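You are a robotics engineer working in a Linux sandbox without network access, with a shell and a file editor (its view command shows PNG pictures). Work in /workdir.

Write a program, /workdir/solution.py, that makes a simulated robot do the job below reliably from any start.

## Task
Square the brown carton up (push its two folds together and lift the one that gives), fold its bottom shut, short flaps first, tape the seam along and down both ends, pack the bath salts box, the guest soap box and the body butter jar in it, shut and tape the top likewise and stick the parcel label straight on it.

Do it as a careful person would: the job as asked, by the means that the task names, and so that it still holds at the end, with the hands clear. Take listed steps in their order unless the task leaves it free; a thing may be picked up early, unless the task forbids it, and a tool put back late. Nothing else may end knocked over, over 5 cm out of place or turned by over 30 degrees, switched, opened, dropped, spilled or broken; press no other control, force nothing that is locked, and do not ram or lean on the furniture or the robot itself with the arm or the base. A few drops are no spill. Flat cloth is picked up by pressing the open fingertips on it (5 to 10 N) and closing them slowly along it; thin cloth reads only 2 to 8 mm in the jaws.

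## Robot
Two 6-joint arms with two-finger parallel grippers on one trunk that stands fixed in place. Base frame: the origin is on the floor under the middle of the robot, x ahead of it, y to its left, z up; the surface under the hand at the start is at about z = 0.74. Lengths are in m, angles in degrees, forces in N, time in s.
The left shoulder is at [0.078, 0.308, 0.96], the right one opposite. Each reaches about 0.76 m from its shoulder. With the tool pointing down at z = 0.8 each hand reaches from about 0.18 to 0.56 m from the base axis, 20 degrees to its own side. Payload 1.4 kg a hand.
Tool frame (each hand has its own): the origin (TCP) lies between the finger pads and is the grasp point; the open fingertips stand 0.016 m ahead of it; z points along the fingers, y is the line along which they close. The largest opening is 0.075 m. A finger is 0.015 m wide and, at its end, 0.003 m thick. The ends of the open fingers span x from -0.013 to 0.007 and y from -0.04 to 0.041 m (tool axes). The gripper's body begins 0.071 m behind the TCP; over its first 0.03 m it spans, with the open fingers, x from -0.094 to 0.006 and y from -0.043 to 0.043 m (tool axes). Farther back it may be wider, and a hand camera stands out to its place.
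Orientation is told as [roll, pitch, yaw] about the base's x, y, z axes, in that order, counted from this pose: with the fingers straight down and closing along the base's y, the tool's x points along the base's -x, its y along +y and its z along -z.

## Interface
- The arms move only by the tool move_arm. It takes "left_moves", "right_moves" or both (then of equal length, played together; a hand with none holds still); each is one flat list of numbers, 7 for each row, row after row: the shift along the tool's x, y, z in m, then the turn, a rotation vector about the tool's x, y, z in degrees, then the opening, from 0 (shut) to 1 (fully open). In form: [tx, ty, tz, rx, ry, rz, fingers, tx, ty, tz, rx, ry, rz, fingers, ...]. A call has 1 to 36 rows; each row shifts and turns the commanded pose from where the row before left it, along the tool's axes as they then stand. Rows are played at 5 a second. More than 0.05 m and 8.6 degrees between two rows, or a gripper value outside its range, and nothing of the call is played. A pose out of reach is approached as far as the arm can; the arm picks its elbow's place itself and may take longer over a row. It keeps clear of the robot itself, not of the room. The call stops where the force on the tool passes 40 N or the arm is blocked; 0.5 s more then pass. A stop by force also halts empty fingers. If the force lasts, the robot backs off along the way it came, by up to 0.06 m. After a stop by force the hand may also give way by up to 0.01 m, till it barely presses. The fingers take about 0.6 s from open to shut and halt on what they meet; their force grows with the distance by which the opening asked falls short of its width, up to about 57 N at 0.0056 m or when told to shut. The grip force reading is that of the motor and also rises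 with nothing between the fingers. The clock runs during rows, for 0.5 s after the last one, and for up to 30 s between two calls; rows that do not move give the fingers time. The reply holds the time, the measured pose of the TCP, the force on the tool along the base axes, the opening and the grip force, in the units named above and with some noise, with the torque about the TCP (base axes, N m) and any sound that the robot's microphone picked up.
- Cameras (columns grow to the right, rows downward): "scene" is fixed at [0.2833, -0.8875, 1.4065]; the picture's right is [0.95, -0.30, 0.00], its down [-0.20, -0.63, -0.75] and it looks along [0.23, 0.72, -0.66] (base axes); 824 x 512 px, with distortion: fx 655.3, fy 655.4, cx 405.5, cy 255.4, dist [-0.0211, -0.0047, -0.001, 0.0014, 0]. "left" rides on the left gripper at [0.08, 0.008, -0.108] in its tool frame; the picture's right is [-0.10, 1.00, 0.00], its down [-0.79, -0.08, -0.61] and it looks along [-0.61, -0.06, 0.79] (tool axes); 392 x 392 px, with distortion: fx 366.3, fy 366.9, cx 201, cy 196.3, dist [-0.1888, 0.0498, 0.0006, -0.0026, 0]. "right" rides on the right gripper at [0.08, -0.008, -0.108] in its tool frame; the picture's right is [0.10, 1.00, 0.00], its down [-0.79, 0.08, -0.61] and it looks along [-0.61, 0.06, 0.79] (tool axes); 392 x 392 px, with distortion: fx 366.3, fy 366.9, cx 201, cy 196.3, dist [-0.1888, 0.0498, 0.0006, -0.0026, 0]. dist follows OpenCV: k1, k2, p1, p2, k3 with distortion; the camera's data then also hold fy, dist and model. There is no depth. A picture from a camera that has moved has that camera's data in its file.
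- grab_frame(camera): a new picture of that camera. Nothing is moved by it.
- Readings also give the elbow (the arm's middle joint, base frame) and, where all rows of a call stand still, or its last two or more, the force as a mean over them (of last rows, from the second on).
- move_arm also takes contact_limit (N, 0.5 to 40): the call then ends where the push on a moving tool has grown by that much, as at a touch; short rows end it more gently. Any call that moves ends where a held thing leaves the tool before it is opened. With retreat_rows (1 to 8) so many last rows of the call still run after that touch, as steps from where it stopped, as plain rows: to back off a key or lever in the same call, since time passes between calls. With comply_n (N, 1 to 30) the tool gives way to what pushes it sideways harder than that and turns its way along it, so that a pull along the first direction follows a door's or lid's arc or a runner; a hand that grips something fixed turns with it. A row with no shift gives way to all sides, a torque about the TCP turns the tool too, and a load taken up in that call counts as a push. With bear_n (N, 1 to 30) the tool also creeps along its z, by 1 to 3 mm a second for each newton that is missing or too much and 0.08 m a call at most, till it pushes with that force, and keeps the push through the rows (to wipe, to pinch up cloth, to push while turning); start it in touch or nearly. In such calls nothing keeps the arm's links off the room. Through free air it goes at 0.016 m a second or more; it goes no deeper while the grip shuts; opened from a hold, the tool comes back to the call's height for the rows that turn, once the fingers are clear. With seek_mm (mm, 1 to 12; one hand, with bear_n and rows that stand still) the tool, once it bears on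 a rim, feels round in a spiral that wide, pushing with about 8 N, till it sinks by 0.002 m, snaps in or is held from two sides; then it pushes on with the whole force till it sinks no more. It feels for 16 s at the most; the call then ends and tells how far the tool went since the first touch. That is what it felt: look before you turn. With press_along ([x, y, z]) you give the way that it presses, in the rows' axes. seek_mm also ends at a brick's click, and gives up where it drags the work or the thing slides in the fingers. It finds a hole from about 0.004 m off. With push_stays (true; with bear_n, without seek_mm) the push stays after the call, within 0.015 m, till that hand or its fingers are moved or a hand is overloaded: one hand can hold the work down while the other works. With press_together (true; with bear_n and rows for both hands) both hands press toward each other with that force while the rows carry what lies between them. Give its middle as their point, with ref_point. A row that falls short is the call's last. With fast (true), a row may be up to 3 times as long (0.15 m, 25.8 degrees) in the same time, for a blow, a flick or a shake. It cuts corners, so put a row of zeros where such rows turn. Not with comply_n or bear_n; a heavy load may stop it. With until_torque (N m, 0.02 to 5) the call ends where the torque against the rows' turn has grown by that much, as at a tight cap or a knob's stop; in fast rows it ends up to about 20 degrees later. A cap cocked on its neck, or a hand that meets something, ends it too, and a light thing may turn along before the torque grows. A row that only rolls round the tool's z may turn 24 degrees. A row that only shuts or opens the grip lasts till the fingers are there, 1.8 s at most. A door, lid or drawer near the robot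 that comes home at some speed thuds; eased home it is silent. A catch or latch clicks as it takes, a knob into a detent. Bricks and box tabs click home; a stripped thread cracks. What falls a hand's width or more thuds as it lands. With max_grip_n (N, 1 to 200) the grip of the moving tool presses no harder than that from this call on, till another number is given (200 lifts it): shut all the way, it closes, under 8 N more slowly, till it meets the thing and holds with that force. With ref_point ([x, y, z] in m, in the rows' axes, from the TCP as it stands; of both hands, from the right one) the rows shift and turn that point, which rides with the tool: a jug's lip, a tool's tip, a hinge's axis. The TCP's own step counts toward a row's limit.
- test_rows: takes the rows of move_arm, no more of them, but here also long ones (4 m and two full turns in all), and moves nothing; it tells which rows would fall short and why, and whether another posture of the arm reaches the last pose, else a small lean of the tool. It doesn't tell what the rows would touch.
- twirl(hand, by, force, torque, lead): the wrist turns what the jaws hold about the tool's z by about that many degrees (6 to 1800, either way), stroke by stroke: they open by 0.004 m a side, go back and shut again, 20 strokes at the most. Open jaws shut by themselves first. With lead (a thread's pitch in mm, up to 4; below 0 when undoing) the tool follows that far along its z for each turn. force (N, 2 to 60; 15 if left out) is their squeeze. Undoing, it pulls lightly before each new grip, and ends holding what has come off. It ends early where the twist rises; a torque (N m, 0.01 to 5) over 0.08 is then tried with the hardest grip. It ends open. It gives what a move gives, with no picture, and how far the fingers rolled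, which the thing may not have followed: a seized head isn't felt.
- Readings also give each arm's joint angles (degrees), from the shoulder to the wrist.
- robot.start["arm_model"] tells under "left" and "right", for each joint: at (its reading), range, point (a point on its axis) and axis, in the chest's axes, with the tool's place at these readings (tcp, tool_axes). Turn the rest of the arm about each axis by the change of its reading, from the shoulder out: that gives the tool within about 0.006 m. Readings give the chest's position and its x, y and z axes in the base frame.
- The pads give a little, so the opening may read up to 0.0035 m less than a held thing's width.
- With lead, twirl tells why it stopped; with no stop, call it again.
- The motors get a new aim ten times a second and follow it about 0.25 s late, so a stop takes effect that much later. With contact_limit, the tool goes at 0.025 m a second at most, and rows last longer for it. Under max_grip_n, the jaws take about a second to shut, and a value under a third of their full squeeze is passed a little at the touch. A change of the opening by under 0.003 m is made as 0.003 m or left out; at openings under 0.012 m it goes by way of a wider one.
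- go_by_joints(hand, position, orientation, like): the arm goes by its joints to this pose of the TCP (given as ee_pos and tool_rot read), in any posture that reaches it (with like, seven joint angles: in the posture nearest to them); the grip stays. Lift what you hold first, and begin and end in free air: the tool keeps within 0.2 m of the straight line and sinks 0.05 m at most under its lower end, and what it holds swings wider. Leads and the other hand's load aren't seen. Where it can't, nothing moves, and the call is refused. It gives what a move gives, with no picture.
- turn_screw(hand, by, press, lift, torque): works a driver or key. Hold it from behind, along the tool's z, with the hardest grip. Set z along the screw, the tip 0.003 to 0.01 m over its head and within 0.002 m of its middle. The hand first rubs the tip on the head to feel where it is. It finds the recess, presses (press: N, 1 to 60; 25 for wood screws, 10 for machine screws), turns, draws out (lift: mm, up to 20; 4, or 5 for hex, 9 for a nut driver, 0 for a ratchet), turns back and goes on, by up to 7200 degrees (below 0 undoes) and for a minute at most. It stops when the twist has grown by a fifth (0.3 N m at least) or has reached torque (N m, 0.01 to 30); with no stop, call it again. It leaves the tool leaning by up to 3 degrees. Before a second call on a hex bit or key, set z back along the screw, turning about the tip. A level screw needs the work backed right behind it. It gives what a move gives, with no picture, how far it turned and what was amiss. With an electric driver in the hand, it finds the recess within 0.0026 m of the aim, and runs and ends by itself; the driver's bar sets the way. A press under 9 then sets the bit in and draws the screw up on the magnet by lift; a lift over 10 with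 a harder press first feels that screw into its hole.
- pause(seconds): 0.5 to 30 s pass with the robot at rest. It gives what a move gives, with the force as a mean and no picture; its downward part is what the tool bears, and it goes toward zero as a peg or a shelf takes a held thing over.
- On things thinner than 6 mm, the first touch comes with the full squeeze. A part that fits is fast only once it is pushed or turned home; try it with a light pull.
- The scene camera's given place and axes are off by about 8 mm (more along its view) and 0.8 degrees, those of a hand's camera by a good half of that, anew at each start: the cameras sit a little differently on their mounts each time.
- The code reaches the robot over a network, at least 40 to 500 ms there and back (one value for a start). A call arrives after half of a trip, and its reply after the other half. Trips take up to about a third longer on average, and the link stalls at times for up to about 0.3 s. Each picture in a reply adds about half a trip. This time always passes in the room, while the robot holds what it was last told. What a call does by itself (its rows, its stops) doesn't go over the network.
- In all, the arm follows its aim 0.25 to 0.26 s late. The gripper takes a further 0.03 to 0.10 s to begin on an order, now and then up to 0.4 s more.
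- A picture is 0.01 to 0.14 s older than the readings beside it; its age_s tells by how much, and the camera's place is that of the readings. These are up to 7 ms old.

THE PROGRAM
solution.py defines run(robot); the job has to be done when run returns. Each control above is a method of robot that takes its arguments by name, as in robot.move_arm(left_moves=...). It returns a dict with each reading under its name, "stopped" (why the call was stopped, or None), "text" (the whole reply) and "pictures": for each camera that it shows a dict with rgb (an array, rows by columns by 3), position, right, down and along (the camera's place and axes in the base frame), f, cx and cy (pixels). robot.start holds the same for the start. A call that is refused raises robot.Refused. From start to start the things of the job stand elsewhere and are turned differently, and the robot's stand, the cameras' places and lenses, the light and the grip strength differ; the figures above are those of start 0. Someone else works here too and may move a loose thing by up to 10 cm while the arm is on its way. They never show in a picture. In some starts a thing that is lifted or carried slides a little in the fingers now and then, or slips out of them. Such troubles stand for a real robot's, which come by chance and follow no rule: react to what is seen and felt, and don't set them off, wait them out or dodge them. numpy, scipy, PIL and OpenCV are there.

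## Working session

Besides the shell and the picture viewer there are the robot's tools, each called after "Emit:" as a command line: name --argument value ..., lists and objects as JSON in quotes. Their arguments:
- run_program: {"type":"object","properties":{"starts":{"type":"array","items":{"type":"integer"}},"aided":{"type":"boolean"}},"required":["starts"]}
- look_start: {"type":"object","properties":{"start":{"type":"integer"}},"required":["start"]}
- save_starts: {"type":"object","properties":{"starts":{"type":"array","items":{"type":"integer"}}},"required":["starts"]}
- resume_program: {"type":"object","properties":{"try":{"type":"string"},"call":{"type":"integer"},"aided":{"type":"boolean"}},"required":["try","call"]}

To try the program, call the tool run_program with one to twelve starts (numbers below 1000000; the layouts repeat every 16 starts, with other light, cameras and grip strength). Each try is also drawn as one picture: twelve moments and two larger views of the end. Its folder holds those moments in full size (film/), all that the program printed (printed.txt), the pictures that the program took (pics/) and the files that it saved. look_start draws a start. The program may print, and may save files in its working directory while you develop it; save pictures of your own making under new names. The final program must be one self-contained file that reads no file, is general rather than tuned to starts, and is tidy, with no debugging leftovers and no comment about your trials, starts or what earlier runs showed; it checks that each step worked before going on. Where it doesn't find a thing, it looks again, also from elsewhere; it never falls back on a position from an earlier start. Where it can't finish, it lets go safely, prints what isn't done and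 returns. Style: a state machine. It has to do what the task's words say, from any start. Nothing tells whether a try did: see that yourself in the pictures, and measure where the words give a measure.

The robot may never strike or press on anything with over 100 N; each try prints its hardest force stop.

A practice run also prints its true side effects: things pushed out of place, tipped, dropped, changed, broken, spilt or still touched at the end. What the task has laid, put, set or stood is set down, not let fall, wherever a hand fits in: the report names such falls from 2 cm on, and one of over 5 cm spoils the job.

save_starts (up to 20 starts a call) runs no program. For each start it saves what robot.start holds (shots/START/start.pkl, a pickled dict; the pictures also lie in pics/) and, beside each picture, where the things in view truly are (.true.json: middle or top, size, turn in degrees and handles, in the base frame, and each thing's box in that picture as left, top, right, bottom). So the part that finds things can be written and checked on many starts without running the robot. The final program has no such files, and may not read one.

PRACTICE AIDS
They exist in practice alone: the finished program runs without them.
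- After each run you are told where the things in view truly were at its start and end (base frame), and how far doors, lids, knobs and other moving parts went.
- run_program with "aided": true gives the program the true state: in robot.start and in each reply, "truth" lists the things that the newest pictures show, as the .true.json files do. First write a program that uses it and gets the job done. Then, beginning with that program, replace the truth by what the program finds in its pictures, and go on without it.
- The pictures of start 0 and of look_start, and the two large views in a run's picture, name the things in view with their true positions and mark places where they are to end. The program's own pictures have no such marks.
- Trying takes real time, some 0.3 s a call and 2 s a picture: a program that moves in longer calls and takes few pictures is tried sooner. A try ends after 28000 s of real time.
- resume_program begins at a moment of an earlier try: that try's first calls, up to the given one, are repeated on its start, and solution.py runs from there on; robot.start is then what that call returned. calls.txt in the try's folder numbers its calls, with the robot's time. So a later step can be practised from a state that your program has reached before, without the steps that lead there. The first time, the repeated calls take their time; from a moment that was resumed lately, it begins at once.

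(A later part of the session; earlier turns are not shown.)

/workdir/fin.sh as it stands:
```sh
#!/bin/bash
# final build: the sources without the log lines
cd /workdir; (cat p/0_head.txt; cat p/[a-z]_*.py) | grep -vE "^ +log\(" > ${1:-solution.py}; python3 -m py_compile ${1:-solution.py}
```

```bash
cd /workdir && cat p/g_survey.py p/j_tape.py
```

```text
# ---------------------------------------------------------------- the table and what stands on it

UNSEEN = [Box([0.55, 0, 0.76], 0, [0.35, 0.9, 0.08]), Box([0.85, -0.3, 0.85], 0, [0.24, 0.6, 0.17])]


class NotFound(Trouble):
    """No picture shows the thing."""


def on_table(place, height=0.0):
    return np.array([place[0], place[1], TABLE + height])


def plain(share, colours):
    """Whether a fit is good enough to be trusted."""
    return colours > 0.25 and share + 0.5 * min(colours, 0.6) > 0.85


class Bench:
    """Where things stand: (x, y, yaw) by name, and the carton."""

    def __init__(self, hands, eyes):
        self.hands, self.eyes = hands, eyes
        self.places, self.homes, self.carton, self.grip, self.views = {}, {}, None, None, []
        self.stances, self.fallen, self.alarm = collections.Counter(), set(), np.zeros(2)

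    def boxes(self, *without):
        """What the arms have to keep clear of."""
        boxes = [Box(self.eyes.scene[0], 0, [0.06] * 3)]
        if not self.homes:
            return boxes + UNSEEN
        for name, place in self.places.items():
            if name not in without:
                shape = resting(name, self.stances[name]) if self.stances[name] else SHAPES[name]
                boxes += shape.placed(*place).solids
        boxes.append(Box(on_table(self.homes['leaflet']) + [0.3, -0.5, 0], 0, [0.27, 0.3, 0.13]))
        return boxes + ([] if 'carton' in without else [self.carton.bulk()])

    def work_place(self, room):
        """Where the carton's middle is `room` from the tray, as near to the arms as the table and the leaflet allow."""
        tray, leaflet = self.homes['tray'], self.homes['leaflet']
        y = SHAPES['tray'].placed(*tray).edges[..., 1].min() - room
        foot = leaflet[0] - (y - leaflet[1]) * math.tan(math.radians(leaflet[2]))
        return np.array([min(max(0.45, tray[0] - 0.025), foot - 0.18), y])

    def seek(self, name, arm, centre, reach, views, step=0.012):
        """Find a thing in one of the pictures, or else in new ones from elsewhere."""
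        for fresh in range(4):
            for view in views:
                place, *quality = find(name, [view], centre, reach, step)
                if plain(*quality):
                    return place
            targets = [on_table(centre) + fresh * 0.04 * heading(120 * fresh)] * (1 + bool(fresh))
            views = self.eyes.views_round(arm, targets, self.boxes(), distances=(0.42, 0.55), lowest=55)
        raise NotFound('the ' + name + ' was not found')

    def survey(self):
        """Find all things, and calibrate the arms and the cameras on them."""
        eyes, left, right, places = self.eyes, self.hands.left, self.hands.right, {}
        for arm in (left, right):
            self.hands.park(arm, self.boxes())
        views = eyes.glance()
        places['flat'] = self.seek('flat', right, np.array([0.45, -0.15]), 0.3, views[:1])
        across = heading(places['flat'][2])
        middle = on_table(places['flat']) + 0.085 * across
        places['tray'] = self.seek('tray', left, middle - 0.35 * across, 0.2, views[:1])
        targets = [on_table(places['tray'], 0.03) + [0.05, 0, 0], middle]
        views += eyes.views_round(right, [targets[0]] * 4 + [targets[1]] * 6, self.boxes())
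        gun = self.seek('gun', right, middle + 0.31 * across - [0.05, 0, 0], 0.22, [])
        hub = on_table(gun, 0.03) + 0.09 * heading(gun[2])
        views += eyes.views_round(right, [hub] * 3, self.boxes(), distances=(0.3, 0.42), lowest=55)
        fits = [find('gun', [view], hub, 0.18, 0.012) for view in views[-3:]]
        places['gun'] = max(fits, key=lambda fit: sum(fit[1:]))[0]
        views += eyes.views_round(left, [targets[0]] * 6 + [targets[1]] * 4, self.boxes())
        for arm in (left, right):
            eyes.fit_mount(arm, [view for view in views if view.arm is arm])
        eyes.calibrate(views, places, rough=True)
        aside = {'tray': places.pop('tray')}
        for name, centre, reach in (*((item, aside['tray'], 0.14) for item in ITEMS),
                                    ('label', aside['tray'] + [0.17, 0, 0], 0.18)):
            places[name], *quality = find(name, showing(views, centre)[:6], centre, reach)
            if not plain(*quality):
                places[name] = self.seek(name, left, centre, reach + 0.08, [], 0.008)
        if eyes.calibrate(views, places) < 0.6:
            raise Trouble('the pictures do not agree with each other')
        centre = np.mean([places[name] for name in ITEMS], 0)
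        aside['tray'], *quality = find('tray', showing(views, centre)[:6], centre, 0.07)
        log('TRAY', np.round(quality, 2))
        if not plain(*quality):
            raise NotFound('the tray was not found')
        behind = middle + [0.27, 0, 0]
        aside['leaflet'] = find('leaflet', views[:1] + showing(views[1:], behind, 0.3)[:5], behind, 0.2, 0.012)[0]
        self.carton = Carton(*places.pop('flat'), skew=FLAT_SKEW, lying=True)
        self.places = {**places, **aside}
        self.homes = dict(self.places)

    def size(self, name):
        return np.abs(STANCES[name][self.stances[name]]) @ SIZES[name]

    def see(self, name):
        """Look where a thing is now; if it is not there, for any stance, farther round and where it stood at first."""
        left, right = self.hands.left, self.hands.right
        old, screens = self.places.get(name, self.homes[name]), self.carton.panels()
        to_middle, misses = 0.08 * (name == 'gun'), 0
        for attempt in range(12):
            if misses == 7:
                old, misses = self.homes[name], 2
            target = on_table(old, 0.03) + to_middle * heading(old[2]) + 0.11 * heading(90 * misses) * (misses > 2)
            inside = self.carton.surrounds(target)
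            views = self.eyes.look(target, self.boxes(), (right,) if inside or name == 'gun' else (left, right),
                                   spread=(0.06, 0.06, 0.02), distances=(0.33, 0.5), lowest=76 if inside else 55)
            if name in STANCES and (name in self.fallen or self.stances[name] or misses > 1):
                place, stance, *quality = find_fallen(name, views, target, 0.16 + to_middle / 2, screens)
            else:
                stance, (place, *quality) = 0, find(name, views, old, 0.11 + 0.03 * misses, screens=screens)
            log('SEE', name, stance, I((place - old) * [1000, 1000, 1]), np.round(quality, 2), true_miss(self, name, place))
            taken = any(norm((place - there)[:2]) < 0.025 for other, there in self.places.items()
                        if other != name and other in ITEMS and name in ITEMS)
            misses = 0 if plain(*quality) and not taken and (name != 'gun' or quality[1] > 0.45) else misses + 1
            if not misses:
                old, self.places[name], self.stances[name] = place, place, stance
                if norm(on_table(place, 0.03) + to_middle * heading(place[2]) - target) < 0.05 + 0.02 * attempt:
                    self.fallen.discard(name)
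                    return place
        raise NotFound('the ' + name + ' was not found')

    def is_news(self, place):
        """A thing that seems again to have been moved to the same place has deceived the eye."""
        last, self.alarm = self.alarm, place[:2]
        return norm(place[:2] - last) > 0.008

    def confirm(self, name, arm):
        """With the hand about to touch a thing: has it been moved meanwhile?"""
        old = self.places[name]
        if self.stances[name]:
            return
        place, share, colours = find(name, self.eyes.glance(arm), old, 0.11, screens=self.carton.panels())
        log('CONFIRM', name, I((place - old) * [1000, 1000, 1]), np.round([share, colours], 2), true_miss(self, name, place))
        turned = name != 'jar' and abs(wrap(place[2] - old[2], 180)) > 12
        if share > 0.8 and colours > 0.5 and (turned or norm((place - old)[:2]) > 0.012) and self.is_news(place):
            self.places[name] = place
            raise Trouble('the ' + name + ' has been moved')

    def see_carton(self):
        """Look at the carton. If it is not about as expected, try the other ways in which it can stand or lie."""
        for _ in range(3):
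            likely = self.carton
            arms = (self.hands.right, self.hands.left)
            self.views = views = self.eyes.look(likely.middle + 0.05 * UP, self.boxes(), arms, distances=(0.38, 0.56))
            carton, support, share = find_carton(views, likely, 0.11, range(-24, 25, 6))
            if share < 0.6 or support < 120:
                log('DOUBT', cstr(carton), round(support), round(share, 2))
                fits = [find_carton(views, Carton(*likely.place[:2], -90, 90, flaps, lower, lying), 0.2, turns, skews)
                        for flaps, lower in likely.ways()
                        for lying, turns, skews in ((True, range(-45, 46, 9), (FLAT_SKEW, 15, 30, 45, 65, 88)),
                                                    (False, range(-60, 120, 9), [90] if lower else (60, 75, 90)))]
                carton, support, share = max([(carton, support, share), *fits], key=lambda fit: fit[1])
            log('CARTON', cstr(carton), round(support), round(share, 2), true_miss(self, 'carton', carton))
            self.carton = carton
            if share >= 0.55 and support >= 120:
                return carton
            self.carton = likely
        raise NotFound('the carton was not found')

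    def see_right_end(self):
        end = self.carton.rim + LONG / 2 * self.carton.u - 0.02 * UP
        return self.eyes.views_round(self.hands.right, [end] * 2, self.boxes(), distances=(0.25, 0.42), lowest=20,
                                     facing=self.carton.u)

    def confirm_carton(self, *arms):
        """Settle the hands next to the carton: has it been moved meanwhile?"""
        self.hands.settle(*arms)
        views, old = self.eyes.glance(*arms), self.carton
        carton, support, share = find_carton(views, old, 0.11, range(-18, 19, 6))
        before = sum(view.support(old.shape()) for view in views)
        log('CONFIRM', cstr(carton), round(support), round(before), round(share, 2), true_miss(self, 'carton', carton))
        elsewhere = share > 0.6 and support > before + 100 and norm(carton.place - old.place) > 0.02
        if elsewhere and self.is_news(carton.place):
            self.carton = carton
            raise Trouble('the carton has been moved')


# ---------------------------------------------------------------- taping

GUN_BALLS = np.array([(0.11, 0.015, 0, 0.05), (*HUB, 0.06), (0.18, -0.015, 0, 0.03), (*ROLLER, 0.028),
                      (-0.05, 0, 0, 0.022)])
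GUN_WEIGHT, ROLLER_PRESS = 6.0, 8.0
TIPPED = [rot([angle, 0, 0]) @ STANCES['gun'][stance] for angle, stance in ((0, 0), (-15, 2), (50, 2), (-50, 3))]
SPIN = -15


def gun_grip(backward, slant=22, stance=0):
    """The tool's pose in the gun's axes. Taping needs the backward grip, with the camera toward the roller."""
    axes, along = STANCES['gun'][stance], 0.04 if not stance else 0.025 if backward else 0.008
    wish = aim([sind(slant), 0, -cosd(slant)], x=[1 if backward else -1, 0, 0])
    return [along, 0, 0] - 0.003 * axes[2], axes.T @ wish


def handle_width(grip):
    return np.abs(grip[1][:, 1]) @ [0, 0.022, 0.036]


def on_gun(place, turn, grip, tilt=0, height=0.0, gap=None):
    """The hand's pose with this grip on the gun as it rests at the place; with a gap, the fingers are open."""
    axes = rot(place[2] * UP) @ rot([tilt, 0, 0]) @ turn
    handle = on_table(place, resting_height('gun', turn) + 0.0003 * abs(tilt) + height)
    return handle + axes @ grip[0], axes @ grip[1], (handle_width(grip) + gap) / 0.075 if gap else 0.0


def gun_ease(bench, place, turn, grip, tilts=(0, -10, 10, -20, 20)):
    """The margin with which the hand comes to this grip, and how far it tilts about a level handle for that."""
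    body = BODIES['gun'].moved(resting_height('gun', turn) * UP, turn).moved(on_table(place), rot(place[2] * UP))
    boxes = bench.boxes('gun') + body.solids

    def ease(tilt):
        p, R, opening = on_gun(place, turn, grip, tilt, 0, 0.03)
        hand = hand_balls(opening) + [0, 0, 0, -0.004]
        margins = bench.hands.right.margin(p + np.outer((0, 0.08), UP), R, hand, boxes)
        return min(0.015, *margins) - 0.0005 * abs(tilt)

    return max((ease(tilt), tilt) for tilt in (tilts if turn[2, 2] > 0.99 else [0]))


def pick_gun(bench, grip, tilt=0):
    hands, right = bench.hands, bench.hands.right
    at = functools.partial(on_gun, bench.places['gun'], STANCES['gun'][bench.stances['gun']], grip, tilt)
    hands.travel(right, [at(0.09, 0.03), at(0.05, 0.03)], bench.boxes())
    hands.settle(right)
    bench.confirm('gun', right)
    hands.move(right=at(0, 0.03), step=0.015)
    hands.move(right=at(), max_grip_n=200)
    log('gunwidth', right.width)
    if not -0.005 < right.width - handle_width(grip) < 0.005 + 0.0005 * abs(tilt):
        bench.fallen.add('gun')
        raise Trouble("the gun's handle is not between the fingers")
    right.load = np.column_stack([(GUN_BALLS[:, :3] - grip[0]) @ grip[1], GUN_BALLS[:, 3]])
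    right.weight, right.holds, bench.grip = GUN_WEIGHT, ('gun', bench.places.pop('gun')), grip
    hands.move(right=at(0.06), step=0.015)


def put_gun(bench, place, turn=TIPPED[0]):
    hands, right = bench.hands, bench.hands.right
    at = functools.partial(on_gun, place, turn, bench.grip, gun_ease(bench, place, turn, bench.grip)[1])
    hands.travel(right, [at(0.06)], bench.boxes())
    hands.settle(right)
    hands.move(right=[at(0.02), at(0.002)], step=0.008)
    right.load, right.weight, right.holds = right.load[:0], 0.0, None
    bench.places['gun'], bench.stances['gun'], bench.grip = place, 0, None
    if turn[2, 2] < 0.99:
        bench.fallen.add('gun')
    p, R, opening = at(0, 0.03)
    away = [(p - 0.05 * R[:, 2] + lift * UP, R, opening) for lift in (0, 0.045)]
    hands.move(right=[(p, R, 0.0)] * 2 + [(p, R, opening)] * 3 + away)


def gun_rests(bench, yaws):
    """Places for the gun next to its own, well within reach."""
    x, y = gun_hub(bench.homes['gun'])
    return [gun_place(max(min(x - 0.02, 0.47), bench.homes['tray'][0] - 0.04), max(y, -0.655), yaw) for yaw in yaws]


def gun_rest(bench):
    """The place next to its own where the gun can best be taken with the backward grip."""
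    def lacks(place, height):
        p, R, _ = on_gun(place - [0, 0, 4], TIPPED[0], gun_grip(True), 0, height)
        return bench.hands.right.lacks(p, R, hand_balls(0.7, False), []).sum()

    return min(gun_rests(bench, range(0, 61, 3)),
               key=lambda place: 0.1 * abs(place[2] - bench.homes['gun'][2]) + lacks(place, 0) + lacks(place, 0.09))


def move_gun(bench, goal):
    """Lay the gun as near the goal as the hand reaches, and give that place. One that lies wrong is only tipped."""
    place, stance = bench.places['gun'], bench.stances['gun']
    turn, tipped, options = STANCES['gun'][stance], TIPPED[stance], []
    if stance:
        goals = [(2e-5 * abs(rest[2] - 20), rest) for rest in gun_rests(bench, range(-150, 136, 15))]
    else:
        goals = zip(np.linspace(0, 0.05, 6), np.linspace(goal, gun_rest(bench), 6))
    grips = [(1e-4 * abs(slant - 22), gun_grip(backward, slant, stance))
             for backward in (False, True) for slant in range(-38, 53, 10)]
    picks = [(cost, grip, *gun_ease(bench, place, turn, grip)) for cost, grip in grips]
    for (goal_cost, goal), (grip_cost, grip, ease, tilt) in itertools.product(goals, picks):
        if ease > -0.02 and (ease := min(ease, gun_ease(bench, goal, tipped, grip)[0])) > -0.02:
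            options.append((ease - goal_cost - grip_cost, goal, grip, tilt))
    if not options:
        raise Trouble('the gun is out of reach')
    ease, goal, grip, tilt = max(options, key=lambda option: option[0])
    log('move_gun', stance, round(ease * 1000), tilt, I(rotvec(DOWN @ turn @ grip[1])), I(goal * [1000, 1000, 1]))
    pick_gun(bench, grip, tilt)
    put_gun(bench, goal, tipped)
    return goal


def gun_is_ready(bench):
    """Whether the gun lies right for the grip that taping needs."""
    place = bench.places['gun']
    least = -0.01 if norm((place - gun_rest(bench)) * [1, 1, 0.003]) < 0.025 else 0.008
    return not bench.stances['gun'] and gun_ease(bench, place, TIPPED[0], gun_grip(True), [0])[0] > least


def at_seam(bench, along, height, lean, force=np.zeros(3), aside=0.0):
    """The hand's pose with the gun's roller at this place in the seam's plane, pushing with this force."""
    carton, (p, R) = bench.carton, bench.grip
    axes = aim(-carton.v, x=-sind(lean) * carton.u - cosd(lean) * UP)
    pose = carton.rim + along * carton.u + aside * carton.v + height * UP + axes @ (p - ROLLER), axes @ R, 0.0
    return bench.hands.right.pressing(pose, force, (ROLLER - p) @ R)


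def bring_gun(bench):
    bench.hands.travel(bench.hands.right, [at_seam(bench, 0.19, 0.0, 40)], bench.boxes())
    bench.hands.settle(bench.hands.right)


def roller_aside(bench, views):
    """How far beside its reckoned place the pictures show the roller. A gun that has slid has to be taken anew."""
    right, carton, (p, R) = bench.hands.right, bench.carton, bench.grip

    def axes(sag):
        return right.R @ R.T @ rot([0, sag, 0])

    def make(x):
        return BODIES['gun'].moved(right.p - axes(x[2]) @ p + [*x[:2], 0], axes(x[2]))

    sags = [[sag] for sag in range(-9, 37, 3)]
    (x, y, sag), share, _ = locate(make, views, np.zeros(2), 0.008, sags, (0.004, 0.004, 10), 0.004, carton.panels())
    aside = ((axes(sag) - axes(0)) @ (ROLLER - p) + [x, y, 0]) @ carton.v
    log('INHAND', round(sag, 1), round(aside * 1000), round(share, 2))
    if abs(sag) > 9 and share > 0.45:
        bench.grip = p, rot([0, -sag, 0]) @ R
        raise Trouble('the gun has slid in the fingers')
    return 0.8 * aside * (share > 0.6)


def lay_strip(bench, aside):
    """Roll the tape up the right end, over the edge and along the seam past its middle; there the blade cuts it.

    The soft wrist makes the roller jump as it passes the edge, so it is eased over and then brought back to the edge.
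    """
    hands, right, carton = bench.hands, bench.hands.right, bench.carton
    wall, top, low = LONG / 2 + CARD + ROLLER_RADIUS, CARD / 2 + ROLLER_RADIUS, -0.05 if carton.lower else -0.06
    offset = np.array([0, -aside])

    def roll(along, height, lean, push=0.0, press=0.0, veer=0.0):
        """Gives where the roller has got to."""
        force = -push * carton.u - press * UP
        hands.move(right=at_seam(bench, along + offset[0], height, lean, force, offset[1] + veer), step=0.007, turn=4)
        roller = (right.tip((ROLLER - bench.grip[0]) @ bench.grip[1]) - carton.rim) @ carton.axes
        offset[1] -= 0.5 * (roller[1] + aside) * (max(push, press) > 5)
        log('   roller', I(roller * 1000), true_roller(bench), round(press, 1))
        return roller

    hands.move(right=[at_seam(bench, wall + gap, low, 45, aside=-aside) for gap in (0.04, 0.015)], step=0.02)
    hands.settle(right)
    offset[0] = np.clip(roll(wall, low, 45, 6.5)[0] - wall, -0.012, 0.012)
    for height in (-0.035, -0.015):
        roll(wall, height, 44, 6)
    for height in np.arange(-0.004, 0.025, 0.004):
        passed = wall + offset[0] - roll(wall, height, 42, 4.5)[0]
        if passed > 0.014:
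            break
    if passed < 0.005:
        raise Trouble('the roller does not pass the edge')
    roll(0.108, top, 38, 0, 2)
    press = 7
    for along, lean in ((0.108, 32), (0.1, 28), (0.08, 25), (0.04, 22), (0, 20), (-0.04, 20)):
        if roll(along, top, lean, along < 0.1, press, -0.004 * (along >= 0.1))[2] < top - 0.012:
            raise Trouble('the roller has slipped off the edge')
        press = np.clip(press + 0.7 * (ROLLER_PRESS - GUN_WEIGHT - right.force[2]), 7, 14)
    hands.move(right=[at_seam(bench, along, top + height, lean) for along, height, lean in
                      ((-0.045, 0.012, 35), (-0.05, 0.035, 55), (-0.04, 0.1, 45))], step=0.012, turn=5)
    bench.carton = Carton(*carton.place[:2], carton.yaw, 90, [90] * 4, carton.lower)


def let_go(bench):
    """The left hand leaves the flaps to the tape."""
    left = bench.hands.left
    bench.hands.move(left.backed(0.03 * UP - 0.01 * bench.carton.u, 0.09 * UP - 0.05 * bench.carton.u))


def spin(bench, place):
    """Two fingertips on opposite walls, at opposite ends, turn the shut carton clockwise by about a quarter."""
    hands, carton, boxes = bench.hands, bench.carton, bench.boxes('carton')
    left, right, bulk = hands.left, hands.right, carton.bulk()
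    crosswise = abs(wrap(carton.yaw, 180)) > 55
    length, width = (LONG / 2, SHORT / 2) if crosswise else (SHORT / 2, LONG / 2)
    start = 90 + wrap(carton.yaw + 90 * crosswise, 180)
    turn = SPIN * crosswise - start

    def tip(arm, share, gap, lift=0.0):
        middle, yaw = carton.rim + share * (on_table(place) - carton.place), start + share * turn
        point = middle + arm.side * ((length - 0.028) * heading(yaw) + (width + CARD + gap) * heading(yaw + 90))
        body = Box(bulk.centre + middle - carton.rim, rot(share * turn * UP) @ bulk.axes, bulk.half)
        if arm is right:
            wish, offset, other = aim(-UP, x=heading(yaw + 90)), FLAT_SIDE, None
        else:
            wish, offset = aim(heading(yaw / 3 - 68) - 0.8 * UP, x=-UP), TIP
            other = right.balls(tip(right, share, gap, lift * share))
        return arm.fit([point + (lift - 0.025) * UP], wish, offset, boxes=boxes + [body], other=other, gap=0.008)[0]

    for arm in (right, left):
        hands.travel(arm, [tip(arm, 0, 0.025, 0.06)], bench.boxes())
    bench.confirm_carton(left, right)
    hands.move(tip(left, 0, 0.018), tip(right, 0, 0.018))
    hands.settle(left, right)
    hands.move(*([tip(arm, share, 0) for share in np.linspace(0, 1, 10)] for arm in (left, right)), step=0.012)
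    hands.move(*([tip(arm, 1, 0.018), tip(arm, 1, 0.03, 0.07)] for arm in (left, right)), step=0.02)
    bench.carton = Carton(*place, wrap(carton.yaw + turn + 60, 180) - 60, 90, carton.flaps, carton.lower)
```

```bash
cd /workdir && ./fin.sh && python3 exp/lint.py solution.py; cp solution.py final_v2.py; rm -rf p_v2; cp -r p p_v2; wc -l solution.py; grep -nE "log\(|truth|pickle|open\(" solution.py; awk 'length>120' solution.py | wc -l
```

```text
unused globals ['run']
unused in play {'flat'}
unread attributes set()
long []
2571 solution.py
637:        return np.where(shows, np.log(red / blue), np.nan)
0
```

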